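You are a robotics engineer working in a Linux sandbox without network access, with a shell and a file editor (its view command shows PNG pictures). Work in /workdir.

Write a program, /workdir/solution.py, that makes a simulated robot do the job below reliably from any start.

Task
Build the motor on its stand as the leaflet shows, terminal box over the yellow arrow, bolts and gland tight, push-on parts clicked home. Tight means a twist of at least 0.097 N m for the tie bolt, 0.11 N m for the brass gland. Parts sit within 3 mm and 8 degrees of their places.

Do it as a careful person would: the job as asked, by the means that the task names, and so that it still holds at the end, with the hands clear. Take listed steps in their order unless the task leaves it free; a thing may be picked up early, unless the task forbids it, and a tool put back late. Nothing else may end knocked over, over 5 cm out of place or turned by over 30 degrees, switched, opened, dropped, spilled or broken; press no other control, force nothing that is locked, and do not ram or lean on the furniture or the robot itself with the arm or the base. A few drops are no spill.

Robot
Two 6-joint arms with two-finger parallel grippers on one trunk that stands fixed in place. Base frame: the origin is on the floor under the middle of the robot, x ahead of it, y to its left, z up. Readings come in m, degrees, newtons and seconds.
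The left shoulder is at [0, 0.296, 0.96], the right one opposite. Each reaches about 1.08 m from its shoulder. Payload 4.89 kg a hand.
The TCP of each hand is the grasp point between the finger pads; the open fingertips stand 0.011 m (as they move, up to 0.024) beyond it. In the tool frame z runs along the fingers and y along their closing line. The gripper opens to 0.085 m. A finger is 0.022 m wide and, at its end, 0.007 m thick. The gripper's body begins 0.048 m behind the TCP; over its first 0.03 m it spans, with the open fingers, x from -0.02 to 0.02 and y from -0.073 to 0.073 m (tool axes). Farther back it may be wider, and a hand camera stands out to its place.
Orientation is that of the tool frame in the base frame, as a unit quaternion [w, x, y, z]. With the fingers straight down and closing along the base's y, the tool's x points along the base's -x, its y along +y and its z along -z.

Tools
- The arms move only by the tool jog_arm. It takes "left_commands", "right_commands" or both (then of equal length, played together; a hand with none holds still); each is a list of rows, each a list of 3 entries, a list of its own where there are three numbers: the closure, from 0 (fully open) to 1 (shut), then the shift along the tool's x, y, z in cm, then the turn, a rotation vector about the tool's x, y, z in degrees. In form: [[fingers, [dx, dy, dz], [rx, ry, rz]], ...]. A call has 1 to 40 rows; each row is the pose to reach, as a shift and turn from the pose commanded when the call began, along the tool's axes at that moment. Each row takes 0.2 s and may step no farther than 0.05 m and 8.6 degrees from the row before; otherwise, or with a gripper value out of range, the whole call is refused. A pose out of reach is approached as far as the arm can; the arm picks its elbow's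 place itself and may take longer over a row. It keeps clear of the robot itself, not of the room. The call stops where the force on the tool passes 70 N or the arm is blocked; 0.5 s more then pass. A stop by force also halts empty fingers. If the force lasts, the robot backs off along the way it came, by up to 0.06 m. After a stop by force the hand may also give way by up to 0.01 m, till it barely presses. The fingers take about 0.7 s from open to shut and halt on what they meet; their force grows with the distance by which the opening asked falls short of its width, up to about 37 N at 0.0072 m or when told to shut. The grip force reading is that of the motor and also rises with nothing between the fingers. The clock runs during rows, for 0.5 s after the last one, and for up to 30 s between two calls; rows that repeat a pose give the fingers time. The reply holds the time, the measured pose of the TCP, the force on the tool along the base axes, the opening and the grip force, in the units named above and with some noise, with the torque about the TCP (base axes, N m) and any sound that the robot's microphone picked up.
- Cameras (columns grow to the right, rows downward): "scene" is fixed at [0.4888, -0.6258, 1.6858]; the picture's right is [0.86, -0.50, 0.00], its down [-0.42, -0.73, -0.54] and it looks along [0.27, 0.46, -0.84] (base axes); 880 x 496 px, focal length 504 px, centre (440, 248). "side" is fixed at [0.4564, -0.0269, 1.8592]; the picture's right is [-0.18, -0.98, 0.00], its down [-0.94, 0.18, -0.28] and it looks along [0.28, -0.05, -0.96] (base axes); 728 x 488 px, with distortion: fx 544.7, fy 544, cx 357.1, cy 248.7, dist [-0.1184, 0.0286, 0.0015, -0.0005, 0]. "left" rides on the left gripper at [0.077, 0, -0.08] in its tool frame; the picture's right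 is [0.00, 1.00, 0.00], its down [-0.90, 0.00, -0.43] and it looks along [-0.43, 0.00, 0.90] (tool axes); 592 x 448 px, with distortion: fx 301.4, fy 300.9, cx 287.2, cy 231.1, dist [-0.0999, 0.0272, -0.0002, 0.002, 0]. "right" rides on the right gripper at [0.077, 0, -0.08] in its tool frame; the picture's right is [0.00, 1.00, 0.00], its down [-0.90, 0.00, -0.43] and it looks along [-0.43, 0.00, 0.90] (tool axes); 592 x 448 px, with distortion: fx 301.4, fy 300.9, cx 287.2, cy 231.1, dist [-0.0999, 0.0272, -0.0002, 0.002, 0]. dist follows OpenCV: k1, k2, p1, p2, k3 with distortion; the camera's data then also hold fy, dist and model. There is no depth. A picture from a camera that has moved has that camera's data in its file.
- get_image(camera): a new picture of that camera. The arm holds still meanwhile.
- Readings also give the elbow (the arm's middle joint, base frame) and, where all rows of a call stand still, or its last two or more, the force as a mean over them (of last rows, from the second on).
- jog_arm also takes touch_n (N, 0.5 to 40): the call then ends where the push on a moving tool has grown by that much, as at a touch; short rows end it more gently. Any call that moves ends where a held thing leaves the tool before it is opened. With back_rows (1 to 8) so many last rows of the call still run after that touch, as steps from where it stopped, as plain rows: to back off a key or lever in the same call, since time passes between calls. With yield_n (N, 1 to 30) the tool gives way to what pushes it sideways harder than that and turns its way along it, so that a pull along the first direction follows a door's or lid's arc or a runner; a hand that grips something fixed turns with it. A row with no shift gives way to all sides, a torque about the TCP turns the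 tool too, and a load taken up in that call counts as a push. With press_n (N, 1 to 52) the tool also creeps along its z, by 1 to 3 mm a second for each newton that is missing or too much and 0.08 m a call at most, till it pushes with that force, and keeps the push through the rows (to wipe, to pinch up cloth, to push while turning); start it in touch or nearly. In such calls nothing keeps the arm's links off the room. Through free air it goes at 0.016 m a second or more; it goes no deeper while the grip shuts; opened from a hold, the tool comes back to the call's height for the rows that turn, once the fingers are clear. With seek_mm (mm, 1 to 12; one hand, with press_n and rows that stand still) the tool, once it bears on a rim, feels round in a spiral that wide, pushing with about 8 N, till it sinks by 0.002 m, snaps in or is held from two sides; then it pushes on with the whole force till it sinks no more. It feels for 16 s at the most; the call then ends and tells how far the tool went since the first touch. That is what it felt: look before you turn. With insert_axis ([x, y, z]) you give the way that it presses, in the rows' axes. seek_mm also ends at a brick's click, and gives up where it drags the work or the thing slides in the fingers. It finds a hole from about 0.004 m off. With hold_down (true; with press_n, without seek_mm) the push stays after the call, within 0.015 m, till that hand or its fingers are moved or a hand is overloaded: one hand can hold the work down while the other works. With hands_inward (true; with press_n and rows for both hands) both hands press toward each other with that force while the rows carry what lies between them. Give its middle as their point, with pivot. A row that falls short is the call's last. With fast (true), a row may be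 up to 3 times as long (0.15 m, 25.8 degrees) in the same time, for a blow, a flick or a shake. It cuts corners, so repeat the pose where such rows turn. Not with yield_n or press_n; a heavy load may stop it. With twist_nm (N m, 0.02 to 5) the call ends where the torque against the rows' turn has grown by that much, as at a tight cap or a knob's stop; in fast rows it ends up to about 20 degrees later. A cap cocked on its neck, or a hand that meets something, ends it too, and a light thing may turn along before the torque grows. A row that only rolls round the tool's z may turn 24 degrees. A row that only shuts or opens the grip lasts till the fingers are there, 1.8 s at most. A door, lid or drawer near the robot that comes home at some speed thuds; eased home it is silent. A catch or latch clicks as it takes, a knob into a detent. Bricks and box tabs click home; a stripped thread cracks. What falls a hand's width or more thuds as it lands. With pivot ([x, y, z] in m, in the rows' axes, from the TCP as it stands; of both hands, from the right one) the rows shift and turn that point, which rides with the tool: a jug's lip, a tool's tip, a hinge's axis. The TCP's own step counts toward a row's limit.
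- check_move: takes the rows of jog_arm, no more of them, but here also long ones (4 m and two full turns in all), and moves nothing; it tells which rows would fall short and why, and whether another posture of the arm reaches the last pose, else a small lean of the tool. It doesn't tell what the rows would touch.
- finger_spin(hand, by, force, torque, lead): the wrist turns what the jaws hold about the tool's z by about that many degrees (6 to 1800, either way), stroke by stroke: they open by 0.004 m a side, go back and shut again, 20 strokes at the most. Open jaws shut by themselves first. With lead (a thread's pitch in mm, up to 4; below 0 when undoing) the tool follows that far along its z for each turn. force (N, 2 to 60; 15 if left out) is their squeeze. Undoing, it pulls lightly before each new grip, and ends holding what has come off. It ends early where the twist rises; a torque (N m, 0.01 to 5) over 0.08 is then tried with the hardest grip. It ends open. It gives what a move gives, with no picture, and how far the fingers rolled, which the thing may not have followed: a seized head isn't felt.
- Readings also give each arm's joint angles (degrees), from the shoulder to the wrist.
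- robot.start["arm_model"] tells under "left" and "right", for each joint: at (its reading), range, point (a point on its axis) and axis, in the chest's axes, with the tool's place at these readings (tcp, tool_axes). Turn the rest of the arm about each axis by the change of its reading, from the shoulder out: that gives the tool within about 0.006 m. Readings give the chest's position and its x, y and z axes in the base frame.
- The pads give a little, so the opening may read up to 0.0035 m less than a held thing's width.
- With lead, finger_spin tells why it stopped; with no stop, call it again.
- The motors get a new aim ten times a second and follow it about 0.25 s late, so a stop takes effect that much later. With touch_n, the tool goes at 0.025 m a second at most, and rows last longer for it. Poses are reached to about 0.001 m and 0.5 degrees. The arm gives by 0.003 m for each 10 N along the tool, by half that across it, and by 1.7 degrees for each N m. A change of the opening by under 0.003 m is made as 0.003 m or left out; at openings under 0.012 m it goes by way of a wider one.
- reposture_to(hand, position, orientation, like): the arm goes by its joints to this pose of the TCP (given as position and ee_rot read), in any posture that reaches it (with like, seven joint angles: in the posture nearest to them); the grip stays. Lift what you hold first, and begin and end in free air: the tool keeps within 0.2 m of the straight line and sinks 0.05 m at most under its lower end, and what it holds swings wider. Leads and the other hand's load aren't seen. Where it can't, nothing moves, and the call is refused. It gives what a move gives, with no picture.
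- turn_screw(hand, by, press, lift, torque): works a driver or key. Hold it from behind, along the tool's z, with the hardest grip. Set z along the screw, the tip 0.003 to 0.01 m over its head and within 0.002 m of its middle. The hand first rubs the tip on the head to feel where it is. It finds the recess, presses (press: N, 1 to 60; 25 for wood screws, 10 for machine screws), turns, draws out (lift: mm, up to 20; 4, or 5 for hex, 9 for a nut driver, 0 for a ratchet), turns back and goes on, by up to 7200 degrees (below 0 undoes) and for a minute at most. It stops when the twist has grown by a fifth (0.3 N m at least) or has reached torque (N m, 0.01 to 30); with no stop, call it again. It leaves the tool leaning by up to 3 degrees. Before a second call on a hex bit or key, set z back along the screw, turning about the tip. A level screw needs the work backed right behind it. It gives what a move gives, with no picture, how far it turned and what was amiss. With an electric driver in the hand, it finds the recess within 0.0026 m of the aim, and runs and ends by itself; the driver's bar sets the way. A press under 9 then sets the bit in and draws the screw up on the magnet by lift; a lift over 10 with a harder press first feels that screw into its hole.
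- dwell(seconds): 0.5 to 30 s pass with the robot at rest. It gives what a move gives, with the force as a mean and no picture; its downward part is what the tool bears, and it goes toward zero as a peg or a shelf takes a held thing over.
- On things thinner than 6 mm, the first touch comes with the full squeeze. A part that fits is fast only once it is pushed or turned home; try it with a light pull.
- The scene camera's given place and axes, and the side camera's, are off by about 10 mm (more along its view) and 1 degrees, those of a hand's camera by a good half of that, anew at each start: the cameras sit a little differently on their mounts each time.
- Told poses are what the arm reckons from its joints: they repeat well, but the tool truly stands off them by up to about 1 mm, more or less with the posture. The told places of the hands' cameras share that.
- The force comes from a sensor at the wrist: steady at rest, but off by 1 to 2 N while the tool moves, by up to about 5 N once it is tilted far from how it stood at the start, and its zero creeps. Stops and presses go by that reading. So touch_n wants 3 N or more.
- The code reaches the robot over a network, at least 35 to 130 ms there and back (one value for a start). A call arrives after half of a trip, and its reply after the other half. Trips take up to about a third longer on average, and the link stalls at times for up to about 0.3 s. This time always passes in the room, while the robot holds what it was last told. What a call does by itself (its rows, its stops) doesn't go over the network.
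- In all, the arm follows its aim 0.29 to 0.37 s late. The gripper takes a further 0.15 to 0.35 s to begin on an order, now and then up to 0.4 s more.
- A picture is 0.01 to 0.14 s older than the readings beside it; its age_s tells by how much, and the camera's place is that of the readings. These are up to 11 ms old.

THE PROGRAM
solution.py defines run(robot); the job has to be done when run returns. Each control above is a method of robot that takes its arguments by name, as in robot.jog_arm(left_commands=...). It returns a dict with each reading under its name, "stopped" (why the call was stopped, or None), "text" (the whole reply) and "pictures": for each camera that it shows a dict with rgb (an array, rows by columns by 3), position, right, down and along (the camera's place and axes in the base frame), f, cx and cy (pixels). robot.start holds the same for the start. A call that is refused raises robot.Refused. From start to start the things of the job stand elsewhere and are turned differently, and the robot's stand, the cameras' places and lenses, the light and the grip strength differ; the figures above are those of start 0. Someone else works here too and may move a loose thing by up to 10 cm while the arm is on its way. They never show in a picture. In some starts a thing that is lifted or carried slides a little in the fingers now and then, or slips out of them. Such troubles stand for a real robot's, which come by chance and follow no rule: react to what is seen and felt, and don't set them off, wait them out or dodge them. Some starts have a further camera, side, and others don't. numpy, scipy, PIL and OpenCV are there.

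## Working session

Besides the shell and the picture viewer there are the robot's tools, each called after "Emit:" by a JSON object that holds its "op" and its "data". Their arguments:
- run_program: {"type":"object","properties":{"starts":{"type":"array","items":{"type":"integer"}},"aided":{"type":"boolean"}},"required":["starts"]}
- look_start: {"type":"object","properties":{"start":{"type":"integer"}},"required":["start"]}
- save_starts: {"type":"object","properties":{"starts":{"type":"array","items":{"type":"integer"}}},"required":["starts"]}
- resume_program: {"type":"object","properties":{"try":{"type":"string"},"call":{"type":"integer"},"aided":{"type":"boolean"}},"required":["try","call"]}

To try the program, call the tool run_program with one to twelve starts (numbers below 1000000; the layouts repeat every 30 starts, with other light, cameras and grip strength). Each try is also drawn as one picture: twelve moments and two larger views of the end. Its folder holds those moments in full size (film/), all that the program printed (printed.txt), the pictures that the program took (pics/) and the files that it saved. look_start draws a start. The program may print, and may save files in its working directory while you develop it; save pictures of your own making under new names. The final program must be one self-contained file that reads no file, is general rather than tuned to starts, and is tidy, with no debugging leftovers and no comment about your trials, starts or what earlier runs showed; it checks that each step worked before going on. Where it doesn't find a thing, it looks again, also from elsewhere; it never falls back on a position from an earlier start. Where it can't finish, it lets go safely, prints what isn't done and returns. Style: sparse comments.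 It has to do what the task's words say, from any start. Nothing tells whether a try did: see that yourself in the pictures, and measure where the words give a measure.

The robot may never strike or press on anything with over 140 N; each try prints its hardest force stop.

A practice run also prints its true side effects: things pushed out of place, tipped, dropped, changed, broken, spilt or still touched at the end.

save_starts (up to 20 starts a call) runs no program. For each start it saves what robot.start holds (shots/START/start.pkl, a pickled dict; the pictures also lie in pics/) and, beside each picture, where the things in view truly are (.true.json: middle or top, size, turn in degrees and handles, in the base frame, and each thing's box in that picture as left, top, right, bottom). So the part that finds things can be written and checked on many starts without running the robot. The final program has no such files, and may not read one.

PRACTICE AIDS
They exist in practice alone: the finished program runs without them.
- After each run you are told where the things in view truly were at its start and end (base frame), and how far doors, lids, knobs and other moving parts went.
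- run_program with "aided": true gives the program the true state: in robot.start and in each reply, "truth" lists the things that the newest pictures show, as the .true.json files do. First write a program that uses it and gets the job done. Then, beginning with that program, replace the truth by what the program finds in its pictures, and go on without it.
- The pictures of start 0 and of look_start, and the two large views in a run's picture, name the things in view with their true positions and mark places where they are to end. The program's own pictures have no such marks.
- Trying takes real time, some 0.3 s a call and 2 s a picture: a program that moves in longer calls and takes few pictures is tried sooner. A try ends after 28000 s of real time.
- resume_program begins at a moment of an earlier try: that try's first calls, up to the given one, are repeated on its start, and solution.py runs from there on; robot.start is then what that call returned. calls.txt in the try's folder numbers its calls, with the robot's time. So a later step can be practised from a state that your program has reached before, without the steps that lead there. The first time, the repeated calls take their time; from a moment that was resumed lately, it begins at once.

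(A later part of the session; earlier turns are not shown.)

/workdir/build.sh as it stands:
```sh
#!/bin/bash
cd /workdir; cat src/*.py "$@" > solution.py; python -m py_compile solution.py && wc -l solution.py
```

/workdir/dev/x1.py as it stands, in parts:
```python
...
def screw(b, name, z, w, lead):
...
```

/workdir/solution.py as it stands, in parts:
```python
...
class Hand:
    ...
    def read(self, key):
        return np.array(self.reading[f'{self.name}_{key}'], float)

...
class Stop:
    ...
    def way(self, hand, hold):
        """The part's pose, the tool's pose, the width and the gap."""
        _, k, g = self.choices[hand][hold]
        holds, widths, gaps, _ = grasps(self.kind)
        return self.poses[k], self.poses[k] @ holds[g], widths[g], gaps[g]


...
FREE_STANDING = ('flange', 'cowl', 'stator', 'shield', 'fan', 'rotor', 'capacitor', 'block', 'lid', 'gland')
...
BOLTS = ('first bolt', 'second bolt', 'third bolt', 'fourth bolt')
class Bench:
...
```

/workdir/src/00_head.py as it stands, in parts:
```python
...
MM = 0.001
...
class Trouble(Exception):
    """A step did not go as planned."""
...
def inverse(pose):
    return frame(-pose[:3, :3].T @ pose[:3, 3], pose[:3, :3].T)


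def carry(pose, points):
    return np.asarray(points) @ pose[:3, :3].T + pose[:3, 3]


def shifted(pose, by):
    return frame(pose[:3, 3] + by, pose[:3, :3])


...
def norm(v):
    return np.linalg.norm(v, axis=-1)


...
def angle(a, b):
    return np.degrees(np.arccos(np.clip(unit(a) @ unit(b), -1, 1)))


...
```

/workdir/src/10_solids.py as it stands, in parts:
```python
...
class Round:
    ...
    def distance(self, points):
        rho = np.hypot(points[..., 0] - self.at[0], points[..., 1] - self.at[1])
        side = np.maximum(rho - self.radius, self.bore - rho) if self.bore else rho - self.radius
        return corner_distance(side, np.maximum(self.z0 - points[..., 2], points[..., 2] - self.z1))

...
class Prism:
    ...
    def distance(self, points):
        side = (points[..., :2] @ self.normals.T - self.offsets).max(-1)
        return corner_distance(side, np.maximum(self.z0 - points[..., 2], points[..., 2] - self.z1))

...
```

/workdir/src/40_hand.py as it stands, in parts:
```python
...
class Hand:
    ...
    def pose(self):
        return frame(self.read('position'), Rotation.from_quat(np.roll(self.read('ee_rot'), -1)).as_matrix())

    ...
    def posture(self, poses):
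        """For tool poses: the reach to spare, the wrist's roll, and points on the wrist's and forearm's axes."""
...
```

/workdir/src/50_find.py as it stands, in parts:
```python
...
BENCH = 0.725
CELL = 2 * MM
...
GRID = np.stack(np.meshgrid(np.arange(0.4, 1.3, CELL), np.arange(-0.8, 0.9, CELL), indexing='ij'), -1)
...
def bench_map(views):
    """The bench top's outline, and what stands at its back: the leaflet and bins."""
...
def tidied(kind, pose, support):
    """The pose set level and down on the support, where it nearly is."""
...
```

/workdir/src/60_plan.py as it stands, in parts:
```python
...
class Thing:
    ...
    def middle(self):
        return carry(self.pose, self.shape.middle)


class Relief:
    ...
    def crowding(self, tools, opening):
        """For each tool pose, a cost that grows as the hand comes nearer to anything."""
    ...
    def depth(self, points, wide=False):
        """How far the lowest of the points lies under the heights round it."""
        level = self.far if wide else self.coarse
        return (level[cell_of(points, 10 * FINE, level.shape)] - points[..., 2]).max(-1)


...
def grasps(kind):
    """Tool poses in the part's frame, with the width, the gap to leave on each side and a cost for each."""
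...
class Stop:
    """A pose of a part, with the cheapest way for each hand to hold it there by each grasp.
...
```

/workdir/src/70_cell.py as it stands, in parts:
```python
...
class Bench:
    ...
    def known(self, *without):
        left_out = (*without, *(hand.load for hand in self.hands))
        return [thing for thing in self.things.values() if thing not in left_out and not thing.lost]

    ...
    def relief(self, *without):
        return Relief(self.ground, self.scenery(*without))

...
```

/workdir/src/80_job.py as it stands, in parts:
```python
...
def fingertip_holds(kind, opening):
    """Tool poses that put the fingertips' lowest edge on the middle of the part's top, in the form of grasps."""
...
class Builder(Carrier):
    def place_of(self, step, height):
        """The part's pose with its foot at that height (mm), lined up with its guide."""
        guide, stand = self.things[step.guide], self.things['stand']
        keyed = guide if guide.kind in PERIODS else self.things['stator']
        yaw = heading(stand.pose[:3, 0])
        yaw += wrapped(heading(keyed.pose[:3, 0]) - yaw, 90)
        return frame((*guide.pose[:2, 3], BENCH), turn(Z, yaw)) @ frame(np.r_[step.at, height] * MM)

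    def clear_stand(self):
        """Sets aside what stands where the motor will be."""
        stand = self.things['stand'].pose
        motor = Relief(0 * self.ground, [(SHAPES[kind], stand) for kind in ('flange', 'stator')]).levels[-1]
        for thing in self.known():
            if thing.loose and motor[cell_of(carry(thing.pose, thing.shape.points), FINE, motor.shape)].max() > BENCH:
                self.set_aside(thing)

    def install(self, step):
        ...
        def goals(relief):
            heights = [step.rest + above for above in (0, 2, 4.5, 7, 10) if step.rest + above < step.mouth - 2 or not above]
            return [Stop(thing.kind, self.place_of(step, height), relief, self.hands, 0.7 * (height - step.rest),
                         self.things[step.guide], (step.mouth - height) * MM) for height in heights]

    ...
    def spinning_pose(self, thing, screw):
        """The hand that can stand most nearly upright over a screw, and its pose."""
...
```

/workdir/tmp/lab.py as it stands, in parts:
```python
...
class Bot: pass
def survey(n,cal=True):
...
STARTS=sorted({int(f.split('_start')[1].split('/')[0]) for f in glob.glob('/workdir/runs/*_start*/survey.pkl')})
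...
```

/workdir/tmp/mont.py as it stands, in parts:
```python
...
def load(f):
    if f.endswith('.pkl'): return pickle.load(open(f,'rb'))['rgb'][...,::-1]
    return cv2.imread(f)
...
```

```bash
cd /workdir; cat src/75_carry.py src/80_job.py; cat tmp/lab.py
```

```text
# ---------------------------------------------------------------- carrying things

RELAY_COST, LOOK_COST = 8, 3


class Carrier(Bench):
    def free_places(self, thing, relief):
        """Level spots with room all round and off the stand: a good one for both arms, and one for each."""
        flat = np.abs(relief.bare[::2, ::2] - self.support) < 2 * MM
        flat &= self.outline & (norm(GRID - self.things['stand'].pose[:2, 3]) > 0.135)
        room = cv2.distanceTransform(flat.astype(np.uint8), cv2.DIST_L2, 5) * CELL
        even = cv2.dilate(self.support, disc(1)) == cv2.erode(self.support, disc(1))
        size = np.ptp(thing.shape.points, axis=0).max() / 2
        room[cv2.distanceTransform(even.astype(np.uint8), cv2.DIST_L2, 5) * CELL < size + 8 * MM] = -9
        merit = np.minimum(room, size + 0.045) - 0.04 * norm(GRID - thing.middle[:2])
        far = [np.maximum(norm(GRID - hand.shoulder[:2]) - 0.8, 0) for hand in self.hands]
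        places = []
        for cost in (np.maximum(*far), *far):
            cell = np.unravel_index(np.argmax(merit - 0.3 * cost), merit.shape)
            if room[cell] > size + 5 * MM and all(norm(GRID[cell] - other) > 0.04 for other in places):
                places.append(GRID[cell])
        return places

    def rests(self, thing, relief, holds=None):
        """Stops where the thing may be put down between two carries."""
        stops, tray = [], self.things['tray']
        stop = functools.partial(Stop, thing.kind, relief=relief, hands=self.hands, cost=RELAY_COST, holds=holds)
        places = self.free_places(thing, relief)
        for rest in RESTS.get(thing.kind, (UP,)):
            upright = abs(rest[2, 2]) > 0.9
            if upright and thing.kind == 'rotor':
                stops.append(stop(tray.pose @ frame(np.r_[HOLDER, 10] * MM), guide=tray, depth=45 * MM))
                continue
            turns = range(0, max(PERIODS.get(thing.kind, 0), 1), 30) if upright else range(0, 360, 45)
            stops += [stop(resting(thing.shape, turn(Z, a) @ rest, place, self.support)) for place in places for a in turns]
        return stops

    def plan(self, thing, goals, *without):
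        """The cost of getting the thing to a goal, whether one carry does it, and the first carry."""
        relief = self.relief(thing, *without)
        start, ends = Stop(thing.kind, thing.pose, relief, self.hands), goals(relief)
        start.costs += [[LOOK_COST * (thing.seen_by not in (None, hand.name))] for hand in self.hands]
        cost, index, hold, stop = first_move(start, ends, [])
        if cost > 1.5 * RELAY_COST:
            cost, index, hold, stop = first_move(start, ends, self.rests(thing, relief))
        return cost, stop in ends, self.hands[index], start.way(index, hold), stop, stop.way(index, hold)

    def move(self, thing, goals, may_clear=True):
        """Carries the thing to one of the goals, putting it down on the way for another grip if need be."""
        for _ in range(14):
            if thing.lost:
                self.recover(thing)
            cost, direct, hand, (pose, tool, width, gap), stop, (end, _, _, end_gap) = self.plan(thing, goals)
            note('plan', thing.name, hand.name, cost, 'lean', round(angle(tool[:3, 2], -Z)), 'width', round(width / MM), gap / MM, end_gap / MM, 'direct' if direct else 'relay', end[:3, 3] / MM)
            if cost == np.inf:
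                self.make_room(thing, goals, may_clear)
            elif thing.seen_by != hand.name:
                self.inspect(thing, hand, tool, width + 2 * gap)
            else:
                thing.pose = pose
                self.take(thing, hand, tool, width, gap)
                self.deliver(hand, stop, end, width + 2 * end_gap)
                if direct:
                    return hand
        raise Trouble(f'the {thing.name} could not be got to its place')

    def make_room(self, thing, goals, may_clear):
        """Moves away the loose neighbour that keeps the hand from taking or placing the thing."""
        spots = np.array([thing.middle, self.things['stand'].middle])[:, :2]
        for other in self.known(thing) if may_clear else ():
            if other.loose and norm(spots - other.middle[:2]).min() < 0.17 and self.plan(thing, goals, other)[0] < np.inf:
                return self.set_aside(other)
        thing.lost = True
        raise Trouble(f'there is no way to move the {thing.name}')

    def set_aside(self, thing):
        def elsewhere(relief):
            return self.rests(thing, Relief(relief.bare, [(thing.shape, thing.pose)]))

        self.move(thing, elsewhere, may_clear=False)

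    def take(self, thing, hand, tool, width, gap):
        """Grips the thing and lifts it."""
        above = shifted(tool, 0.03 * Z)
        self.travel(hand, above, width + 2 * gap)
        hand.settle(above, gap / 5)
        thing.seen_by = None
        blocked = hand.feel(tool, 7, 3 * MM) and apart(hand.pose, tool)[0] > 2.5 * MM
        if not blocked:
            hand.set_fingers(0)
        if blocked or not width - 4.5 * MM < hand.opening < width + 3.5 * MM:
            hand.set_fingers(width + 2 * gap)
            hand.rise(0.04)
            raise Trouble(f'the fingers did not close on the {thing.name}')
        grip = inverse(hand.pose) @ thing.pose
        grip[1, 3] -= carry(grip, carry(inverse(thing.pose), tool[:3, 3]))[1]
        hand.load, hand.grip, hand.width = thing, grip, hand.opening
        hand.rise(max(self.relief().depth(carry(thing.pose, thing.shape.points)) * (thing.kind in ('bolt', 'rotor')), 0) + 0.025)
        self.check_grip(hand)

    def check_grip(self, hand, view=None):
        """Finds how the load sits in the fingers now. It is trouble if it has turned in them."""
        view, thing = view or hand.look(), hand.load
        rating, pose = held_pose(thing.kind, view, self.scenery())
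        turned_by = apart(pose, view.tool @ hand.grip)[1]
        note('grip', thing, pose, rating, 'turned', turned_by, (pose - view.tool @ hand.grip)[:3, 3] / MM, views=[view])
        hand.grip = inverse(view.tool) @ pose
        if turned_by > 12 or rating < 0.45:
            raise Trouble(f'the {thing.name} sits badly in the fingers')

    def deliver(self, hand, stop, pose, opening):
        if stop.guide:
            self.insert(hand, pose, stop.guide, stop.depth)
        else:
            self.travel(hand, shifted(pose @ inverse(hand.grip), 0.025 * Z))
            self.check_grip(hand)
            self.touch_down(hand, pose)
        self.let_go(hand, opening)

    def touch_down(self, hand, pose):
        tool = pose @ inverse(hand.grip)
        if not hand.jog(leg(hand.pose, shifted(tool, 5 * MM * Z), 5 * MM), touch_n=6):
            hand.feel(shifted(tool, -12 * MM * Z), 3, 0.8 * MM)

    def let_go(self, hand, opening):
        hand.give_up_load()
        hand.set_fingers(opening)
        hand.rise(0.03)

    def unload(self, hand):
        """Puts the load down on a free spot, as nearly level as the grip allows."""
        thing, index = hand.load, self.hands.index(hand)
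        thing.pose, relief = hand.pose @ hand.grip, self.relief()
        holds = [np.array([value]) for value in (inverse(hand.grip), hand.width, 6 * MM, 0)]
        stops = [stop for stop in self.rests(thing, relief, holds) if stop.costs[index, 0] < np.inf and not stop.guide]
        if stops:
            pose = min(stops, key=lambda stop: stop.costs[index, 0]).way(index, 0)[0]
        else:
            place = min(self.free_places(thing, relief), key=lambda place: norm(place - hand.shoulder[:2]))
            pose = resting(thing.shape, thing.pose[:3, :3], place, self.support)
        self.travel(hand, shifted(pose @ inverse(hand.grip), 0.04 * Z))
        self.touch_down(hand, pose)
        self.let_go(hand, hand.width + 12 * MM)

    def aim(self, hand, pose, guide, height):
        """Brings the load that high over its place and sights both. Returns the place as it is seen."""
        tool = shifted(pose @ inverse(hand.grip), height * Z)
        ahead = unit(np.cross(tool[:3, 1], -Z))
        self.travel(hand, hand.within_reach(shifted(tool, 0.01 * Z - 0.07 * ahead)), land=False)
        views = [hand.look()]
        self.travel(hand, tool)
        views.append(hand.look())
        self.check_grip(hand, views[1])
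        seen, met, length = fit(guide.shape, guide.pose, views, (1.5, 1.5, 1, 0, 0, 0.7 * (guide.kind in PERIODS)), self.scenery(guide))
        seen[2, 3] = guide.pose[2, 3]
        note('guide', guide, seen, met, length, (seen - guide.pose)[:3, 3] / MM, views=views)
        return seen @ inverse(guide.pose) @ pose

    def insert(self, hand, pose, guide, depth):
        """Lowers the load into or over the guide till it is at the pose."""
        for _ in range(3):
            place = self.aim(hand, pose, guide, depth + 0.025)
            hand.settle(shifted(place @ inverse(hand.grip), (depth + 7 * MM) * Z))
            if self.sink(hand, pose[2, 3]):
                return
            hand.rise(pose[2, 3] + depth + 0.02 - hand.foot)
        raise Trouble(f'the {hand.load.name} does not go in')

    def sink(self, hand, floor):
        """Presses the load down, feeling for the hole wherever it stops short. Returns whether it got to the floor."""
        seeks = 0
        while (left := hand.foot - floor) > 1.5 * MM and seeks < 3:
            hand.press(7, int(min(left / MM, 78) / 2.5) + 6)
            note('pressed', (hand.foot - floor) / MM)
            if hand.foot - floor > max(left - 2 * MM, 1.5 * MM):
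                self.check_grip(hand)
                if hand.foot - floor > 1.5 * MM:
                    hand.press(14, 5, seek_mm=3 + seeks)
                    note('sought', (hand.foot - floor) / MM)
                    seeks += 1
        return -5 * MM < hand.foot - floor < 2.4 * MM


# ---------------------------------------------------------------- the job

# The parts in the leaflet's order: what each goes into or over, its place on the stand,
# and the heights of its foot (mm) where it starts to go in and where it comes to rest.
Step = collections.namedtuple('Step', 'name guide at mouth rest')
AXIS = (0, 0)
STEPS = (
    Step('flange', 'stand', AXIS, 42, 35), Step('bearing', 'flange', AXIS, 55, 47.6),
    Step('stator', 'flange', AXIS, 52, 43), Step('rotor', 'stator', AXIS, 76, 12.6),
    Step('second bearing', 'rotor', AXIS, 188, 122.6), Step('washer', 'rotor', AXIS, 188, 132.6),
    Step('shield', 'rotor', AXIS, 188, 118),
    *(Step(name, 'shield', EARS[k], 130, 51) for name, k in zip(BOLTS, (0, 2, 1, 3))),
    Step('capacitor', 'stator', CUP, 77, 47), Step('block', 'stator', BOX, 91, 69), Step('gland', 'stator', BOSS, 92, 92),
    Step('lid', 'stator', BOX, 103, 87), Step('seal', 'rotor', AXIS, 188, 144), Step('fan', 'rotor', AXIS, 188, 153),
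    Step('collar', 'rotor', AXIS, 188, 180), Step('cowl', 'rotor', AXIS, 190, 127),
)
# Height of the foot when tight, pitch, torque, height and width of the grip, and the fingers' heading at the start.
Screw = collections.namedtuple('Screw', 'seat pitch torque grip width heading')
SCREWS = {'bolt': Screw(45, 1.0, 0.14, 89, 13, 0), 'gland': Screw(87, 1.5, 0.15, 13, 20, 20)}
# The opening of the fingers for the push: those that push along the shaft stand astride it.
PUSH_FITS = {'flange': 30, 'bearing': 16, 'second bearing': 13, 'washer': 13, 'shield': 20, 'capacitor': 0, 'block': 0, 'lid': 0, 'seal': 12, 'fan': 12, 'collar': 12, 'cowl': 0}
PUSH = 36
TRIES = 8


def fingertip_holds(kind, opening):
    """Tool poses that put the fingertips' lowest edge on the middle of the part's top, in the form of grasps."""
    top, tools = SHAPES[kind].points[:, 2].max() * Z, []
    for yaw, lean in itertools.product(range(0, PERIODS.get(kind, 30), 30), (0, 8, -8, 16, -16, 24, -24)):
        rotation = turn(Z, yaw) @ turn(Y, lean) @ DOWN
        tools.append(frame(top - rotation @ (-7 * MM * np.sign(lean), 0, tip_depth(opening)), rotation))
    return [np.array(tools), *np.tile([[opening], [0], [0]], len(tools))]


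class Builder(Carrier):
    def place_of(self, step, height):
        """The part's pose with its foot at that height (mm), lined up with its guide."""
        guide, stand = self.things[step.guide], self.things['stand']
        keyed = guide if guide.kind in PERIODS else self.things['stator']
        yaw = heading(stand.pose[:3, 0])
        yaw += wrapped(heading(keyed.pose[:3, 0]) - yaw, 90)
        return frame((*guide.pose[:2, 3], BENCH), turn(Z, yaw)) @ frame(np.r_[step.at, height] * MM)

    def clear_stand(self):
        """Sets aside what stands where the motor will be."""
        stand = self.things['stand'].pose
        motor = Relief(0 * self.ground, [(SHAPES[kind], stand) for kind in ('flange', 'stator')]).levels[-1]
        for thing in self.known():
            if thing.loose and motor[cell_of(carry(thing.pose, thing.shape.points), FINE, motor.shape)].max() > BENCH:
                self.set_aside(thing)

    def install(self, step):
        thing = self.things[step.name]

        def goals(relief):
            heights = [step.rest + above for above in (0, 2, 4.5, 7, 10) if step.rest + above < step.mouth - 2 or not above]
            return [Stop(thing.kind, self.place_of(step, height), relief, self.hands, 0.7 * (height - step.rest),
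                         self.things[step.guide], (step.mouth - height) * MM) for height in heights]

        if norm(thing.pose[:2, 3] - self.place_of(step, 0)[:2, 3]) > 0.02 or not self.seated(step):
            thing.loose = True
            if not self.seated(step, self.move(thing, goals)):
                raise Trouble(f'the {thing.name} is not in its place')
        if thing.kind in SCREWS:
            self.tighten(step, SCREWS[thing.kind])
        if thing.name in PUSH_FITS:
            self.push_home(step, PUSH_FITS[thing.name] * MM)

    def seated(self, step, hand=None):
        """Looks whether the part is down in its place, and notes where it is if not."""
        thing, place = self.things[step.name], self.place_of(step, step.rest)
        rotation = hand.pose[:3, :3] if hand else turn(Y, -10) @ DOWN
        hand = hand or min(self.hands, key=lambda hand: norm(hand.shoulder - place[:3, 3]))
        top = carry(place, thing.shape.points[:, 2].max() * Z)
        views = [self.look_at(hand, top, rotation, height, offset) for height, offset in ((0.14, 0.11), (0.16, 0))]
        ways = alike(thing.kind, place)
        expected = min(ways, key=lambda way: apart(way, thing.pose)[1])
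        rating, pose = pose_on_axis(thing.kind, expected, (step.mouth - step.rest) * MM, views, self.scenery(thing))
        offset = centre_of(thing.kind, pose) - centre_of(thing.kind, expected)
        note('seated', thing, pose, rating, offset / MM, views=views)
        lowest = (SCREWS[thing.kind].seat - step.rest if thing.kind in SCREWS else 0) - 3.5
        thing.lost, thing.seen_by = rating < 0.5, None
        thing.loose = thing.lost or norm(offset[:2]) > 4 * MM or not lowest < offset[2] / MM < 3 or angle(pose[:3, 2], Z) > 5
        if not thing.lost:
            thing.pose = pose
        if not thing.loose:
            height = place[2, 3] + (min(offset[2], 0) if thing.kind in SCREWS else 0)
            thing.pose = frame((*(place[:2, 3] + offset[:2] / 2), height), turn(Z, heading(pose[:3, 0])))
        return not thing.loose

    def fingertips_on(self, thing, opening):
        """Sets fingertips lightly on top of the thing. Returns the hand and a function for the height of the thing's foot."""
        stop = Stop(thing.kind, shifted(thing.pose, 2 * MM * Z), self.relief(thing), self.hands, holds=fingertip_holds(thing.kind, opening))
        if stop.costs.min() == np.inf:
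            raise Trouble(f'the top of the {thing.name} is out of reach')
        index, hold = np.unravel_index(stop.costs.argmin(), stop.costs.shape)
        hand, (pose, tool, _, _) = self.hands[index], stop.way(index, hold)
        above = shifted(tool, 0.018 * Z)
        self.travel(hand, above, opening)
        hand.settle(above)
        hand.press(5, 14)
        return hand, lambda: (hand.pose @ inverse(tool) @ pose)[2, 3]

    def push_home(self, step, opening):
        thing = self.things[step.name]
        hand, foot = self.fingertips_on(thing, opening)
        note('touch', thing.name, (foot() - BENCH) / MM)
        for force in (12, 24, PUSH, 46):
            hand.press(force, 8)
            note('push', force, (foot() - BENCH) / MM, hand.clicked, versus(SPY, thing.kind, thing.pose))
        hand.press(3, 8)
        note('eased', (foot() - BENCH) / MM)
        hand.rise(0.03)
        hand.set_fingers(0.06)

    def spinning_pose(self, thing, screw):
        """The hand that can stand most nearly upright over a screw, and its pose."""
        head = carry(thing.pose, screw.grip * MM * Z)
        yaw = heading(head - self.things['stand'].middle) + screw.heading
        for lean, hand in itertools.product(np.arange(0, 14, 0.5), self.hands):
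            tilt = turn(unit(np.cross(head - hand.shoulder, Z)), lean)
            rotations = [tilt @ turn(Z, yaw + a) @ DOWN for a in (0, 180)]
            tools = [frame(head - rotation[:, 2] * tip_depth(screw.width * MM), rotation) for rotation in rotations]
            tool = min(tools, key=lambda tool: abs(hand.posture(tool)[1]))
            if hand.posture(shifted(tool, 0.02 * Z))[0] > 5 * MM:
                return hand, tool
        raise Trouble(f'the {thing.name} is out of reach')

    def tighten(self, step, screw):
        thing = self.things[step.name]
        hand, tool = self.spinning_pose(thing, screw)
        note('spin', thing.name, hand.name, 'lean', angle(tool[:3, 2], -Z))
        above = shifted(tool, 0.02 * Z)
        self.travel(hand, above, (screw.width + 12) * MM)
        hand.settle(above)
        if hand.feel(tool, 5, 3 * MM) and apart(hand.pose, tool)[0] > 2.5 * MM:
            raise Trouble(f'the fingers did not get round the {thing.name}')
        turns = ((thing.pose[2, 3] - BENCH) / MM - screw.seat) / screw.pitch + 2.5
        tight = any(hand.spin(turns / 2, screw.pitch, screw.torque) for _ in range(2))
        hand.rise(0.025)
        hand, foot = self.fingertips_on(thing, 0)
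        thing.pose[2, 3] = foot()
        note('screwed', tight, (foot() - BENCH) / MM, versus(SPY, thing.kind, thing.pose))
        hand.rise(0.025)
        if not tight or abs((thing.pose[2, 3] - BENCH) / MM - screw.seat) > 2:
            raise Trouble(f'the {thing.name} is not tight')

    def free_hands(self):
        for hand in self.hands:
            if hand.load:
                self.unload(hand)

    def persist(self, action, *arguments):
        """Tries an action again after trouble, with empty hands."""
        for left in reversed(range(TRIES)):
            try:
                self.free_hands()
                return action(*arguments)
            except Trouble as trouble:
                print(f'Trouble: {trouble}.')
                note('TROUBLE', str(trouble))
                if not left:
                    raise

    def withdraw(self):
        for hand in self.hands:
            self.persist(self.park, hand)


def run(robot):
    builder, to_do = Builder(robot), list(STEPS)
    try:
        builder.survey()
        while to_do:
            if builder.things['stator'].loose:
                builder.persist(builder.clear_stand)
            builder.persist(builder.install, to_do[0])
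            to_do.pop(0)
            note('DONE', len(STEPS) - len(to_do))
        print('The motor is built.')
    except Trouble as trouble:
        print(f'Stopped, as {trouble}. Not done: {", ".join(step.name for step in to_do)}.')
    try:
        builder.withdraw()
    except Trouble as trouble:
        print(f'The hands are not clear, as {trouble}.')
import sys,glob,pickle,time,json,os
for f in sorted(glob.glob('/workdir/src/*.py')):
    if os.path.basename(f)<os.environ.get('UPTO','99'): exec(compile(open(f).read(),f,'exec'))
np.set_printoptions(precision=4,suppress=True,linewidth=160)
TZ=0.725
class H: pass
def oldview(run,name,cache={}):
    p=pickle.load(open(f'{run}/{name}.pkl','rb'))
    h=H(); x=pickle.load(open(run+'/cal.pk','rb'))[p['hand']]; h.eye=frame(x[:3],Rotation.from_rotvec(x[3:]).as_matrix()); h.name=p['hand']
    return View(p,h,p['open'])
def overlay(view,items,scale=3,size=None,others=()):
    allp=[]
    for shape,pose in items:
        allp.append(edge_marks(shape,pose,view,others)[1])
    P=np.vstack(allp)
    if len(P)==0: return np.zeros((size or 50,size or 50,3),np.uint8)
    c=(P.min(0)+P.max(0))/2; h=(P.max(0)-P.min(0)).max()/2+8
    if size: scale=size/(2*h)
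    n=int(round(2*h*scale)); M=np.array([[-scale,0,scale*(c[0]+h)],[0,-scale,scale*(c[1]+h)]])
    im=cv2.warpAffine(view.rgb[...,::-1].copy(),M,(n,n),flags=cv2.INTER_CUBIC)
    im=(255*(im/255.)**0.75).astype(np.uint8)
    for P,col in zip(allp,itertools.cycle([(0,0,255),(255,0,255),(0,255,255)])):
        for q in P@M[:,:2].T+M[:,2]: cv2.circle(im,(int(q[0]*8),int(q[1]*8)),7,col,-1,cv2.LINE_AA,3)
    return im
def sheet(ims,cols,out):
    h=max(i.shape[0] for i in ims);w=max(i.shape[1] for i in ims)
    ims=[np.pad(i,((0,h-i.shape[0]),(0,w-i.shape[1]),(0,0))) for i in ims]
    while len(ims)%cols: ims.append(np.zeros_like(ims[0]))
    cv2.imwrite(out,np.vstack([np.hstack(ims[i:i+cols]) for i in range(0,len(ims),cols)]))
def dims(shape,items,span=5):
    """per line: fitted outward, z, x, y offsets (mm)"""
    out=[]
    lines=list(shape.lines)
    for li,line in enumerate(lines):
        c=(line[:,:3].min(0)+line[:,:3].max(0))/2
        A=[];E=[];W=[]
        for pose,view in items:
            eye=carry(inverse(pose),view.pose[:3,3])
            class S: pass
            s=S(); s.edges=lambda e:[line]; s.hides=shape.hides
            pts,pix,nor,sl,w=edge_marks(s,pose,view)
            if len(pts)<2: continue
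            loc=carry(inverse(pose),pts); sl=sl@pose[:3,:3]
            idx=np.argmin(norm(loc[:,None]-line[None,:,:3]),1); t=line[idx,3:]
            outw=np.cross(t,Z)
            off=np.arange(-span,span+.1,0.5)
            e,h=edge_peaks(view.edge_strength(pix[:,None]+off[:,None]*nor[:,None],nor[:,None]),off*0.5); e=e*2
            A.append(np.c_[(sl*outw).sum(1),sl[:,2],sl[:,0],sl[:,1]]*MM);E.append(e);W.append(w*h/(h+6))
        if not A: continue
        A=np.vstack(A);E=np.concatenate(E);W=np.concatenate(W);x=np.zeros(4)
        for it in range(10):
            t=W/(1+((E-A@x)/0.7)**2); x=np.linalg.solve((A.T*t)@A+np.eye(4)*0.5,(A.T*t)@E)
        if abs(line[0,5])<0.5: print(f'  line {li} c={np.round(c/MM,1)} half={np.round((line[:,:2].max(0)-c[:2])/MM,1)} out {x[0]:+.2f} z {x[1]:+.2f} xy {x[2]:+.2f} {x[3]:+.2f} q {t.sum()/len(t):.2f}')
def up(x,y,z,yaw=0): return frame((x,y,z),turn(Z,yaw))
class Bot: pass
def survey(n,cal=True):
    f=sorted(glob.glob(f'/workdir/runs/*_start{n}/survey.pkl'))[-1]
    d=pickle.load(open(f,'rb')); b=Bot(); b.start=d['start']
    hands={k:Hand(b,k) for k in('left','right')}; views=[]; truth={}
    for name,pic,reading,tr in d['views']:
        h=hands[name]; h.reading=reading; v=View(pic,h); views.append(v)
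        for t in tr or []: truth[(t['name'],round(t['centre'][0],2),round(t['centre'][1],2))]=t
    c=f[:-4]+'.cal'
    for h in hands.values(): h.colours=colour_table([v for v in views if v.hand is h])
    if cal:
        if os.path.exists(c) and cal!='new':
            for k,m in pickle.load(open(c,'rb')).items(): hands[k].mount=m
        else:
            for h in hands.values():
                t=time.time(); k=calibrate(h,[v for v in views if v.hand is h]); e=inverse(MOUNT)@h.mount
                0 and print(n,h.name,k,(e[:3,3]/MM).round(1),np.degrees(rotvec(e[:3,:3])).round(2),round(time.time()-t,1))
            pickle.dump({k:h.mount for k,h in hands.items()},open(c,'wb'))
    return hands,views,list(truth.values())
STARTS=sorted({int(f.split('_start')[1].split('/')[0]) for f in glob.glob('/workdir/runs/*_start*/survey.pkl')})
def ortho(views,z=0.74,s=1/0.0016,xr=(0.58,1.1),yr=(-0.52,0.42)):
    xx,yy=np.meshgrid(np.arange(xr[1],xr[0],-1/s),np.arange(yr[1],yr[0],-1/s),indexing='ij')
    P=np.dstack([xx,yy,0*xx+z]); best=np.full(xx.shape,9.); out=np.zeros(xx.shape+(3,),np.uint8)
    for v in views:
        uv=v.project(P).astype(np.float32); d=norm(P[...,:2]-v.pose[:2,3]); ok=v.inside(uv)&((uv[...,1]<270)|(abs(uv[...,0]-290)<95))&(d<best)
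        out[ok]=cv2.remap(v.rgb,uv,None,cv2.INTER_LINEAR)[ok]; best[ok]=d[ok]
    return out[...,::-1].copy()
KIND={'motor flange':'flange','stator frame':'stator','rear shield':'shield','small rotor':'rotor','sealed bearing':'bearing','preload washer':'washer','shaft seal':'seal','motor capacitor':'capacitor','terminal block':'block','tie bolt':'bolt','brass gland':'gland','terminal box lid':'lid'}
```

```bash
cd /workdir; df -h . | tail -1; du -sh runs; ls runs/021*/ | head -20; ls runs/021*/pics | head -8; cat runs/021*/pics/$(ls runs/021*/pics | grep json | sed -n 6p) | head -c 900; cat tmp/pics.py; cat tmp/f1.py
```

```text
/dev/vda        252G  2.6G   79G   4% /
1008M	runs
big.npz
calls.txt
film
film.png
log.txt
pics
printed.txt
solution.py
state116.pkl
state184.pkl
state211.pkl
state243.pkl
state27.pkl
state275.pkl
state310.pkl
state332.pkl
state380.pkl
state428.pkl
state551.pkl
state572.pkl
000_left.json
000_left.png
000_right.json
000_right.png
000_scene.json
000_scene.png
000_side.json
000_side.png
{"position": [0.7027, 0.4009, 1.1101], "right": [0.0063, 1.0, 0.0033], "down": [0.9028, -0.0071, 0.4299], "along": [0.4299, 0.0003, -0.9028], "f": 301.4, "cx": 287.2, "cy": 231.1, "fy": 300.9, "dist": [-0.0999, 0.0272, -0.0002, 0.002, 0], "model": "radial", "age_s": 0.048}import sys,glob,cv2,numpy as np
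run=sorted(glob.glob(f'/workdir/runs/*{sys.argv[1]}*'))[-1]
fs=sorted(glob.glob(run+'/pics/*.png'))
ims=[]
for a in sys.argv[2:]:
    f=fs[int(a)] if a.startswith('-') else [x for x in fs if x.split('/')[-1].startswith(a.zfill(3))][0]
    im=cv2.imread(f)[::-1,::-1]; im=(255*(im/255.)**0.8).astype(np.uint8); ims.append(im); print(f.split('/')[-1],end=' ')
c=2 if len(ims)<=4 else 3
while len(ims)%c: ims.append(ims[0]*0)
cv2.imwrite('/workdir/tmp/a.png',np.vstack([np.hstack(ims[i:i+c]) for i in range(0,len(ims),c)]))
exec(open('tmp/lab.py').read())
def centre(kind,pose):
    return carry(pose,np.array([-0.0205,-0.023,0.04]) if kind=='stator' else SHAPES[kind].middle)
def detect(n):
    hands,views,truth=survey(n); t0=time.time()
    outline,backdrop=bench_map(views); outline&=~backdrop
    found={}; support=np.full(GRID.shape[:2],BENCH); line=f'{n}:'
    allowed=cv2.erode(outline.astype(np.uint8),disc(2))>0
    for kind in ('tray','stand','flange','cowl','stator','shield','fan','block','lid','gland','capacitor','rotor'):
        t=time.time(); things=[(SHAPES[k.split('#')[0]],p) for k,p in found.items()]
        for v in views: draw_ground(v,things,outline)
        r,p=find(kind,views,things,allowed,support)
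        if p is None: line+=f' {kind} NONE'; continue
        found[kind]=p; T=[x for x in truth if KIND[x['name']]==kind]; e=''
        if T:
            d=norm(centre(kind,p)-T[0]['centre'])/MM; dt=angle(p[:3,2],Z)-T[0]['tilt']
            if d>3 or abs(dt)>5: e=f'[d{d:.0f} t{dt:.0f}]'
        line+=f' {kind[:4]}{r:.2f}{e}'
        if kind=='block': line+=f'(s{screw_contrast(p,views):.0f})'
        if kind in('tray','stand'):
            line+=f'{p[:2,3].round(2)}' if kind=='stand' else ''
            pts=carry(inverse(p),np.dstack([GRID,0*support+BENCH+0.005])); support[SHAPES[kind].solids[0].distance(pts)<0]=BENCH+0.01
        if kind=='tray':
            for k,at in PEGS.items(): found[k.replace('second bearing','bearing#')]=p@frame(np.r_[at,22]*MM)
            for i,at in enumerate(RACK): found[f'bolt#{i}']=p@frame(np.r_[at,10]*MM)
    print(line,f'{time.time()-t0:.0f}s',flush=True)
    pickle.dump(found,open(f'tmp/found{n}.pk','wb'))
if __name__=='__main__':
    import multiprocessing as mp
    cv2.setNumThreads(1)
    with mp.Pool(2) as P: P.map(detect,[int(a) for a in sys.argv[1:]] or STARTS,1)
```

```bash
cd /workdir; rm -f dev/x1.py dev/r.py; python - <<'E'
s=open('dev/log.py').read()
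i=s.index('SPY = None\ndef note')
s=s[:i]+'''SPY = BUILDER = None
def note(*a, views=None):
    if SPY is None: return
    a = list(a)
    if views is not None:
        record = dict(tag=a[0], name=a[1].name, kind=a[1].kind, pose=a[2], before=a[1].pose, rest=a[3:], truth=SPY.truth, call=SPY.calls,
                      things={t.name: t.pose for t in BUILDER.known(a[1])}, grips={h.name: h.grip for h in BUILDER.hands if h.load},
                      views=[dict(number=v.number, hand=v.hand.name, mount=v.hand.mount, tool=v.tool, opening=v.opening, held=[p for _, p in v.held]) for v in views])
        with open('records.pkl', 'ab') as f: pickle.dump(record, f)
        a.append('pics ' + ','.join(str(v.number) for v in views[-3:]))
    if len(a) > 2 and isinstance(a[1], Thing):
        a = [a[0], a[1].name, *a[3:], versus(SPY, a[1].kind, a[2]) if a[2] is not None else 'NONE']
    SPY.note(*[round(float(v), 2) if isinstance(v, (float, np.floating)) else v.name if isinstance(v, Thing) else v for v in a])
    if a[0] == 'DONE': save(SPY, BUILDER)
real_look, real_init, real_run = Hand.look, Bench.__init__, run
def look(self):
    view = real_look(self); view.number = SPY.calls
    return view
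def init(self, robot):
    global BUILDER; BUILDER = self; real_init(self, robot)
Hand.look, Bench.__init__ = look, init
RESUME = None
def run(robot):
    global STEPS
    cv2.setNumThreads(1)
    t = time.time()
    if RESUME:
        path, done = RESUME
        spy, old = load(robot, path, Builder)
        Builder.survey = lambda self: self.__dict__.update(old.__dict__)
        Hand.__init__ = lambda *a: None
        STEPS = STEPS[done:]
    else:
        spy = Spy(robot)
    try:
        real_run(spy)
    finally:
        spy.note('cpu', round(time.process_time()), 'real', round(time.time() - t))
'''
s=s.replace("""            r = f(**k)
""","""            try: r = f(**k)
            except self.Refused as e:
                print('   # REFUSED', name, e, file=self.log); raise
""")
s=s.replace("""print(self.calls, 'image', k['camera'], file=self.log)""","""print(self.calls, 'image', k['camera'], file=self.log)""")
open('dev/log.py','w').write(s)
E
ls runs/021*/pics | tail -4; grep image runs/021*/log.txt | tail -2; tail -3 runs/021*/calls.txt | cut -c1-200; ./build.sh dev/log.py; python -m pyflakes solution.py 2>/dev/null | head
```

```text
860_left.json
860_left.png
862_left.json
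862_left.png
798 image left
800 image left
798 1861.0 s get_image
799 1862.8 s jog_arm
800 1862.9 s get_image
1903 solution.py
```

```bash
cd /workdir; python - <<'E'
s=open('dev/log.py').read()
s=s.replace("view = real_look(self); view.number = SPY.calls","view = real_look(self); view.number = SPY.images")
s=s.replace("self.__dict__.update(robot=robot, calls=calls,","self.__dict__.update(robot=robot, calls=calls, images=0,")
s=s.replace("""print(self.calls, 'image', k['camera'], file=self.log)""","""self.images += 1
                print(self.calls, 'image', k['camera'], self.images, file=self.log)""")
open('dev/log.py','w').write(s)
E
cat > tmp/pics.py <<'E'
import sys,glob,cv2,numpy as np
run=sorted(glob.glob(f'/workdir/runs/*{sys.argv[1]}'))[-1]
fs=sorted([f for f in glob.glob(run+'/pics/*.png') if not f.split('/')[-1].startswith('000')],key=lambda f:int(f.split('/')[-1].split('_')[0]))
ims=[]
for a in sys.argv[2:]:
    f=fs[int(a)] if a.startswith('-') else fs[int(a)-1]
    im=cv2.imread(f)[::-1,::-1]; im=(255*(im/255.)**0.8).astype(np.uint8); ims.append(im); print(f.split('/')[-1],end=' ')
c=len(ims) if len(ims)<3 else 2 if len(ims)<=4 else 3
while len(ims)%c: ims.append(ims[0]*0)
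cv2.imwrite('/workdir/tmp/a.png',np.vstack([np.hstack(ims[i:i+c]) for i in range(0,len(ims),c)]))
E
sed -i '1s/^/def note(*a,**k): pass\n/' tmp/lab.py
cat > tmp/p3.py <<'E'
exec(open('tmp/lab.py').read())
class Dry(Builder):
    def inspect(self,thing,hand,tool,opening): thing.seen_by=hand.name
    def recover(self,thing): raise Trouble('lost '+thing.name)
    def plan(self,thing,goals,*w):
        r=super().plan(thing,goals,*w); self.last=r; return r
    def take(self,thing,hand,tool,width,gap):
        hand.load,hand.grip=thing,inverse(tool)@thing.pose; thing.seen_by=None
        self.line+=f' {thing.name.split()[0][:5]}:{hand.name[0]}{self.last[0]:.0f}/{angle(tool[:3,2],-Z):.0f}'
    def deliver(self,hand,stop,pose,opening):
        self.line+=f'>{angle((pose@inverse(hand.grip))[:3,2],-Z):.0f}'+(f'+{stop.cost/0.7:.0f}' if 0<stop.cost<7.5 else '' if stop.cost==0 else 'R')
        hand.load.pose=pose; hand.load=None
    def seated(self,step,hand=None):
        t=self.things[step.name]
        if hand: t.pose=shifted(t.pose,(self.place_of(step,step.rest)[2,3]-t.pose[2,3])*Z); t.loose=False
        return bool(hand)
    def push_home(self,step,opening):
        thing=self.things[step.name]
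        stop = Stop(thing.kind, shifted(thing.pose, 2 * MM * Z), self.relief(thing), self.hands, holds=fingertip_holds(thing.kind, opening))
        self.line+=f'(p{stop.costs.min():.0f})'
    def tighten(self,step,screw):
        thing=self.things[step.name]; hand,tool=self.spinning_pose(thing,screw); self.line+=f'(s{hand.name[0]}{angle(tool[:3,2],-Z):.0f})'
        thing.pose[2,3]=BENCH+screw.seat*MM
        self.push_home(step,0)
def dry(n):
    t0=time.time()
    f=sorted(glob.glob(f'/workdir/runs/*_start{n}/survey.pkl'))[-1]
    bot=Bot(); bot.start=pickle.load(open(f,'rb'))['start']
    b=Dry(bot); found=pickle.load(open(f'tmp/found{n}.pk','rb'))
    c=f'tmp/map{n}.pk'
    if not os.path.exists(c): pickle.dump(bench_map(survey(n)[1]),open(c,'wb'))
    outline,backdrop=pickle.load(open(c,'rb')); b.outline=outline&~backdrop
    slope = cv2.distanceTransform(backdrop.astype(np.uint8), cv2.DIST_L2, 3) * CELL * 2
    b.ground = (BENCH + backdrop * np.minimum(0.05 + slope, 0.29)).astype(np.float32).repeat(2, 0).repeat(2, 1)
    for k,p in found.items():
        name={'bearing#':'second bearing',**{f'bolt#{i}':x for i,x in enumerate(BOLTS)}}.get(k,k)
        b.things[name]=t=Thing(name,tidied(name.split()[-1],p,b.support) if name in FREE_STANDING else p)
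        if k in('tray','stand'):
            inside = carry(inverse(p), np.dstack([GRID, 0*b.support+BENCH + 5 * MM])); b.support[t.shape.solids[0].distance(inside) < 0] = BENCH + 10 * MM
    b.line=f'{n}:'
    for step in STEPS:
        try:
            if b.things['stator'].loose: b.clear_stand()
            b.install(step)
        except Trouble as e:
            b.line+=f' !!{e}!!'; t=b.things[step.name]; t.lost=False; t.loose=False; t.pose=b.place_of(step,step.rest)
    print(b.line,f'{time.time()-t0:.0f}s',flush=True)
if __name__=='__main__':
    import multiprocessing as mp
    cv2.setNumThreads(1)
    with mp.Pool(2) as P: P.map(dry,[int(a) for a in sys.argv[1:]] or STARTS,1)
E
export OMP_NUM_THREADS=1; python tmp/p3.py 0 2 2>&1 | tail -20
```

```text
2: rotor:r15/30>30R flang:l0/0>0(p0) beari:l6/0>0+4(p0) !!there is no way to move the stator!! rotor:r7/30>30 secon:l2/8>8(p36) washe:l5/8>8+4(p36) shiel:l2/8>8(p3) first:r11/22>22+2(sl8)(p2) secon:r5/15>15(sl0)(p0) third:r19/30>30+7(sl2)(p1) fourt:r1/8>8(sl0)(p1) capac:l1/8>8(p1) block:r3/0>0(p0) gland:r42/0>0R gland:l24/38>52(sl0)(p0) lid:r17/0>0+10(p0) seal:l8/15>15+2(pinf) fan:r10/30>30(p6) colla:r8/15>15+4(p2) cowl:l2/8>8(p1) 35s
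0: rotor:r8/0>0R flang:l11/22>22(p0) beari:r6/0>0+4(p0) stato:l1/0>0 rotor:r2/0>0 secon:l1/8>8(p7) washe:r4/0>0+2(p7) shiel:l2/8>8(p2) first:r1/8>8(sr0)(p1) secon:r1/0>0(sl0)(p0) third:r2/15>15(sl0)(p1) fourt:r0/0>0(sl0)(p0) capac:r8/8>8(p0) block:r34/0>0R block:l25/38>52+7(p0) !!there is no way to move the gland!! lid:r44/52>52+10(p0) seal:r4/0>0(p5) fan:r1/8>8(p5) colla:r3/0>0(p1) cowl:l5/15>15(p1) 36s
```

```bash
cd /workdir; cat > tmp/p4.py <<'E'
exec(open('tmp/p3.py').read().split("if __name__")[0])
def show(stop,label):
    out=[]
    for h in range(2):
        for hold in np.argsort(stop.costs[h])[:4]:
            if stop.costs[h,hold]<np.inf:
                pose,tool,w,g=stop.way(h,hold); out.append(f"{'lr'[h]}#{hold}:{stop.costs[h,hold]:.0f}(w{w/MM:.0f} g{g/MM:.0f} lean{angle(tool[:3,2],-Z):.0f})")
    print('   ',label,*out)
old=Dry.plan
def plan(self,thing,goals,*w):
    r=old(self,thing,goals,*w)
    if r[0]>float(os.environ.get('LIM',40)) and not w:
        print(thing.name,r[0],thing.pose[:3,3],'axis',thing.pose[:3,2].round(2),'x',thing.pose[:3,0].round(2))
        relief=self.relief(thing); show(Stop(thing.kind,thing.pose,relief,self.hands),'start')
        for g in goals(relief)[:5]: show(g,'goal')
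        print('    near',[(t.name,round(norm(t.middle[:2]-thing.middle[:2])/MM)) for t in self.known(thing) if norm(t.middle[:2]-thing.middle[:2])<0.13])
    return r
Dry.plan=plan
for n in sys.argv[1:]: dry(int(n))
E
export OMP_NUM_THREADS=1; python tmp/p4.py 0 2 2>&1 | cut -c1-260
```

```text
gland inf [ 0.7437 -0.082   0.735 ] axis [ 0.84 -0.54 -0.  ] x [0.54 0.84 0.  ]
    start
    goal l#1:1(w20 g8 lean0) l#4:1(w20 g8 lean8) l#5:2(w20 g8 lean8) l#3:2(w20 g8 lean8) r#1:1(w20 g8 lean0) r#4:1(w20 g8 lean8) r#5:1(w20 g8 lean8) r#3:2(w20 g8 lean8)
    near [('bearing', 110), ('second bearing', 110), ('washer', 110), ('first bolt', 113), ('second bolt', 129), ('fourth bolt', 62), ('stand', 110), ('flange', 110), ('stator', 117), ('shield', 110), ('block', 92), ('rotor', 110)]
lid 43.805000531107396 [ 0.9777 -0.1543  0.725 ] axis [-0. -0.  1.] x [ 1.   -0.09  0.  ]
    start r#20:1(w36 g8 lean15) r#17:2(w36 g8 lean15) r#26:2(w36 g8 lean22) r#25:3(w36 g8 lean22)
    goal
    goal
    goal
    goal
    goal l#254:19(w44 g4 lean52) r#254:19(w44 g4 lean52)
    near []
lid 43.805000531107396 [ 0.9777 -0.1543  0.725 ] axis [-0. -0.  1.] x [ 1.   -0.09  0.  ]
    start r#20:1(w36 g8 lean15) r#17:2(w36 g8 lean15) r#26:2(w36 g8 lean22) r#25:3(w36 g8 lean22)
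    goal
    goal
    goal
    goal
    goal l#254:19(w44 g4 lean52) r#254:19(w44 g4 lean52)
    near []
0: rotor:r8/0>0R flang:l11/22>22(p0) beari:r6/0>0+4(p0) stato:l1/0>0 rotor:r2/0>0 secon:l1/8>8(p7) washe:r4/0>0+2(p7) shiel:l2/8>8(p2) first:r1/8>8(sr0)(p1) secon:r1/0>0(sl0)(p0) third:r2/15>15(sl0)(p1) fourt:r0/0>0(sl0)(p0) capac:r8/8>8(p0) block:r34/0>0R blo
stator inf [0.985  0.2768 0.725 ] axis [-0.  0.  1.] x [ 0.18  0.98 -0.  ]
    start
    goal l#0:0(w34 g8 lean0) l#2:1(w34 g8 lean8) l#9:1(w34 g8 lean0) l#1:1(w34 g8 lean8) r#7:1(w34 g8 lean8) r#1:1(w34 g8 lean8) r#9:2(w34 g8 lean0) r#0:2(w34 g8 lean0)
    goal l#0:0(w34 g8 lean0) l#2:1(w34 g8 lean8) l#9:1(w34 g8 lean0) l#1:1(w34 g8 lean8) r#7:1(w34 g8 lean8) r#1:1(w34 g8 lean8) r#9:2(w34 g8 lean0) r#0:2(w34 g8 lean0)
    goal l#0:0(w34 g8 lean0) l#2:1(w34 g8 lean8) l#9:1(w34 g8 lean0) l#1:1(w34 g8 lean8) r#7:1(w34 g8 lean8) r#1:1(w34 g8 lean8) r#9:2(w34 g8 lean0) r#0:2(w34 g8 lean0)
    near []
gland 42.27882516421231 [ 0.8437 -0.0662  0.745 ] axis [-0.02 -1.    0.  ] x [-1.    0.02  0.  ]
    start r#65:7(w23 g8 lean0) r#66:34(w23 g4 lean0)
    goal l#1:1(w20 g8 lean0) l#4:1(w20 g8 lean8) l#5:2(w20 g8 lean8) l#3:2(w20 g8 lean8) r#1:1(w20 g8 lean0) r#4:1(w20 g8 lean8) r#5:1(w20 g8 lean8) r#8:2(w20 g8 lean15)
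    near [('collar', 99), ('first bolt', 113), ('fourth bolt', 96)]
gland 42.27882516421231 [ 0.8437 -0.0662  0.745 ] axis [-0.02 -1.    0.  ] x [-1.    0.02  0.  ]
    start r#65:7(w23 g8 lean0) r#66:34(w23 g4 lean0)
    goal l#1:1(w20 g8 lean0) l#4:1(w20 g8 lean8) l#5:2(w20 g8 lean8) l#3:2(w20 g8 lean8) r#1:1(w20 g8 lean0) r#4:1(w20 g8 lean8) r#5:1(w20 g8 lean8) r#8:2(w20 g8 lean15)
    near [('collar', 99), ('first bolt', 113), ('fourth bolt', 96)]
2: rotor:r15/30>30R flang:l0/0>0(p0) beari:l6/0>0+4(p0) !!there is no way to move the stator!! rotor:r7/30>30 secon:l2/8>8(p36) washe:l5/8>8+4(p36) shiel:l2/8>8(p3) first:r11/22>22+2(sl8)(p2) secon:r5/15>15(sl0)(p0) third:r19/30>30+7(sl2)(p1) fourt:r1/8>8(sl0)
```

View /workdir/start0/pics/000_side.png

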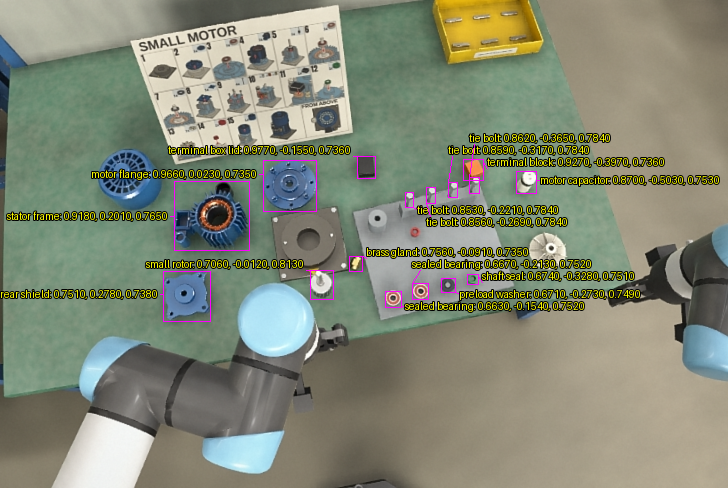

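```bash
cd /workdir; cat > tmp/p5.py <<'E'
exec(open('tmp/p3.py').read().split("if __name__")[0])
old=Dry.plan
def plan(self,thing,goals,*w):
    if thing.name==sys.argv[2]:
        relief=self.relief(thing); holds,widths,gaps,extra=grasps(thing.kind)
        tools=thing.pose@holds; rise=max(relief.depth(carry(thing.pose,thing.shape.points)),0)+0.02
        print('rise',rise)
        for i in range(len(tools)):
            if gaps[i]<0.003 or 1:
                h=self.hands[0]; s,roll,limbs=h.posture(tools[i:i+1]); s2=h.posture(shifted(tools[i],rise*Z))[0]
                if s[0]>-0.01: print(i,f'w{widths[i]/MM:.0f} g{gaps[i]/MM:.0f} lean {angle(tools[i,:3,2],-Z):.0f} slack {s[0]/MM:.0f} {s2/MM:.0f} roll {roll[0]:.0f} limbs {relief.depth(limbs,True)[0]/MM:.0f} crowd',relief.crowding(tools[i:i+1],widths[i]+2*gaps[i]))
        im=np.clip((relief.bare-BENCH)/0.25,0,1)**0.5*255; cv2.imwrite('tmp/a.png',im[::-1,::-1][100:750,400:1400].astype(np.uint8)); sys.exit()
    return old(self,thing,goals,*w)
Dry.plan=plan
dry(int(sys.argv[1]))
E
export OMP_NUM_THREADS=1; python tmp/p5.py 2 stator | head -50; ls shots/2/pics
```

```text
rise 0.020000023841857933
000_left.json
000_left.png
000_left.true.json
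000_right.json
000_right.png
000_right.true.json
000_scene.json
000_scene.png
000_scene.true.json
000_side.json
000_side.png
000_side.true.json
```

```bash
cd /workdir; sed -i 's/if s\[0\]>-0.01: print/if gaps[i]>0.007: print/' tmp/p5.py; export OMP_NUM_THREADS=1; python tmp/p5.py 2 stator | head -50; python - <<'E'
import json
for t in json.load(open('/workdir/shots/2/pics/000_side.true.json')): 
    if 'stator' in str(t): print(t)
E
```

```text
rise 0.020000023841857933
0 w34 g8 lean 0 slack -50 -53 roll -80 limbs -230 crowd [0.]
3 w34 g8 lean 8 slack -52 -54 roll -78 limbs -221 crowd [0.]
6 w34 g8 lean 8 slack -50 -52 roll -83 limbs -232 crowd [0.]
9 w24 g8 lean 0 slack -35 -37 roll -37 limbs -226 crowd [0.]
12 w24 g8 lean 0 slack -37 -39 roll -124 limbs -222 crowd [0.]
15 w34 g8 lean 0 slack -50 -53 roll 100 limbs -230 crowd [0.]
18 w34 g8 lean 8 slack -50 -52 roll 97 limbs -232 crowd [0.]
21 w34 g8 lean 8 slack -52 -54 roll 102 limbs -221 crowd [0.]
24 w24 g8 lean 0 slack -35 -37 roll 143 limbs -226 crowd [0.]
27 w24 g8 lean 0 slack -37 -39 roll 56 limbs -222 crowd [0.]
```

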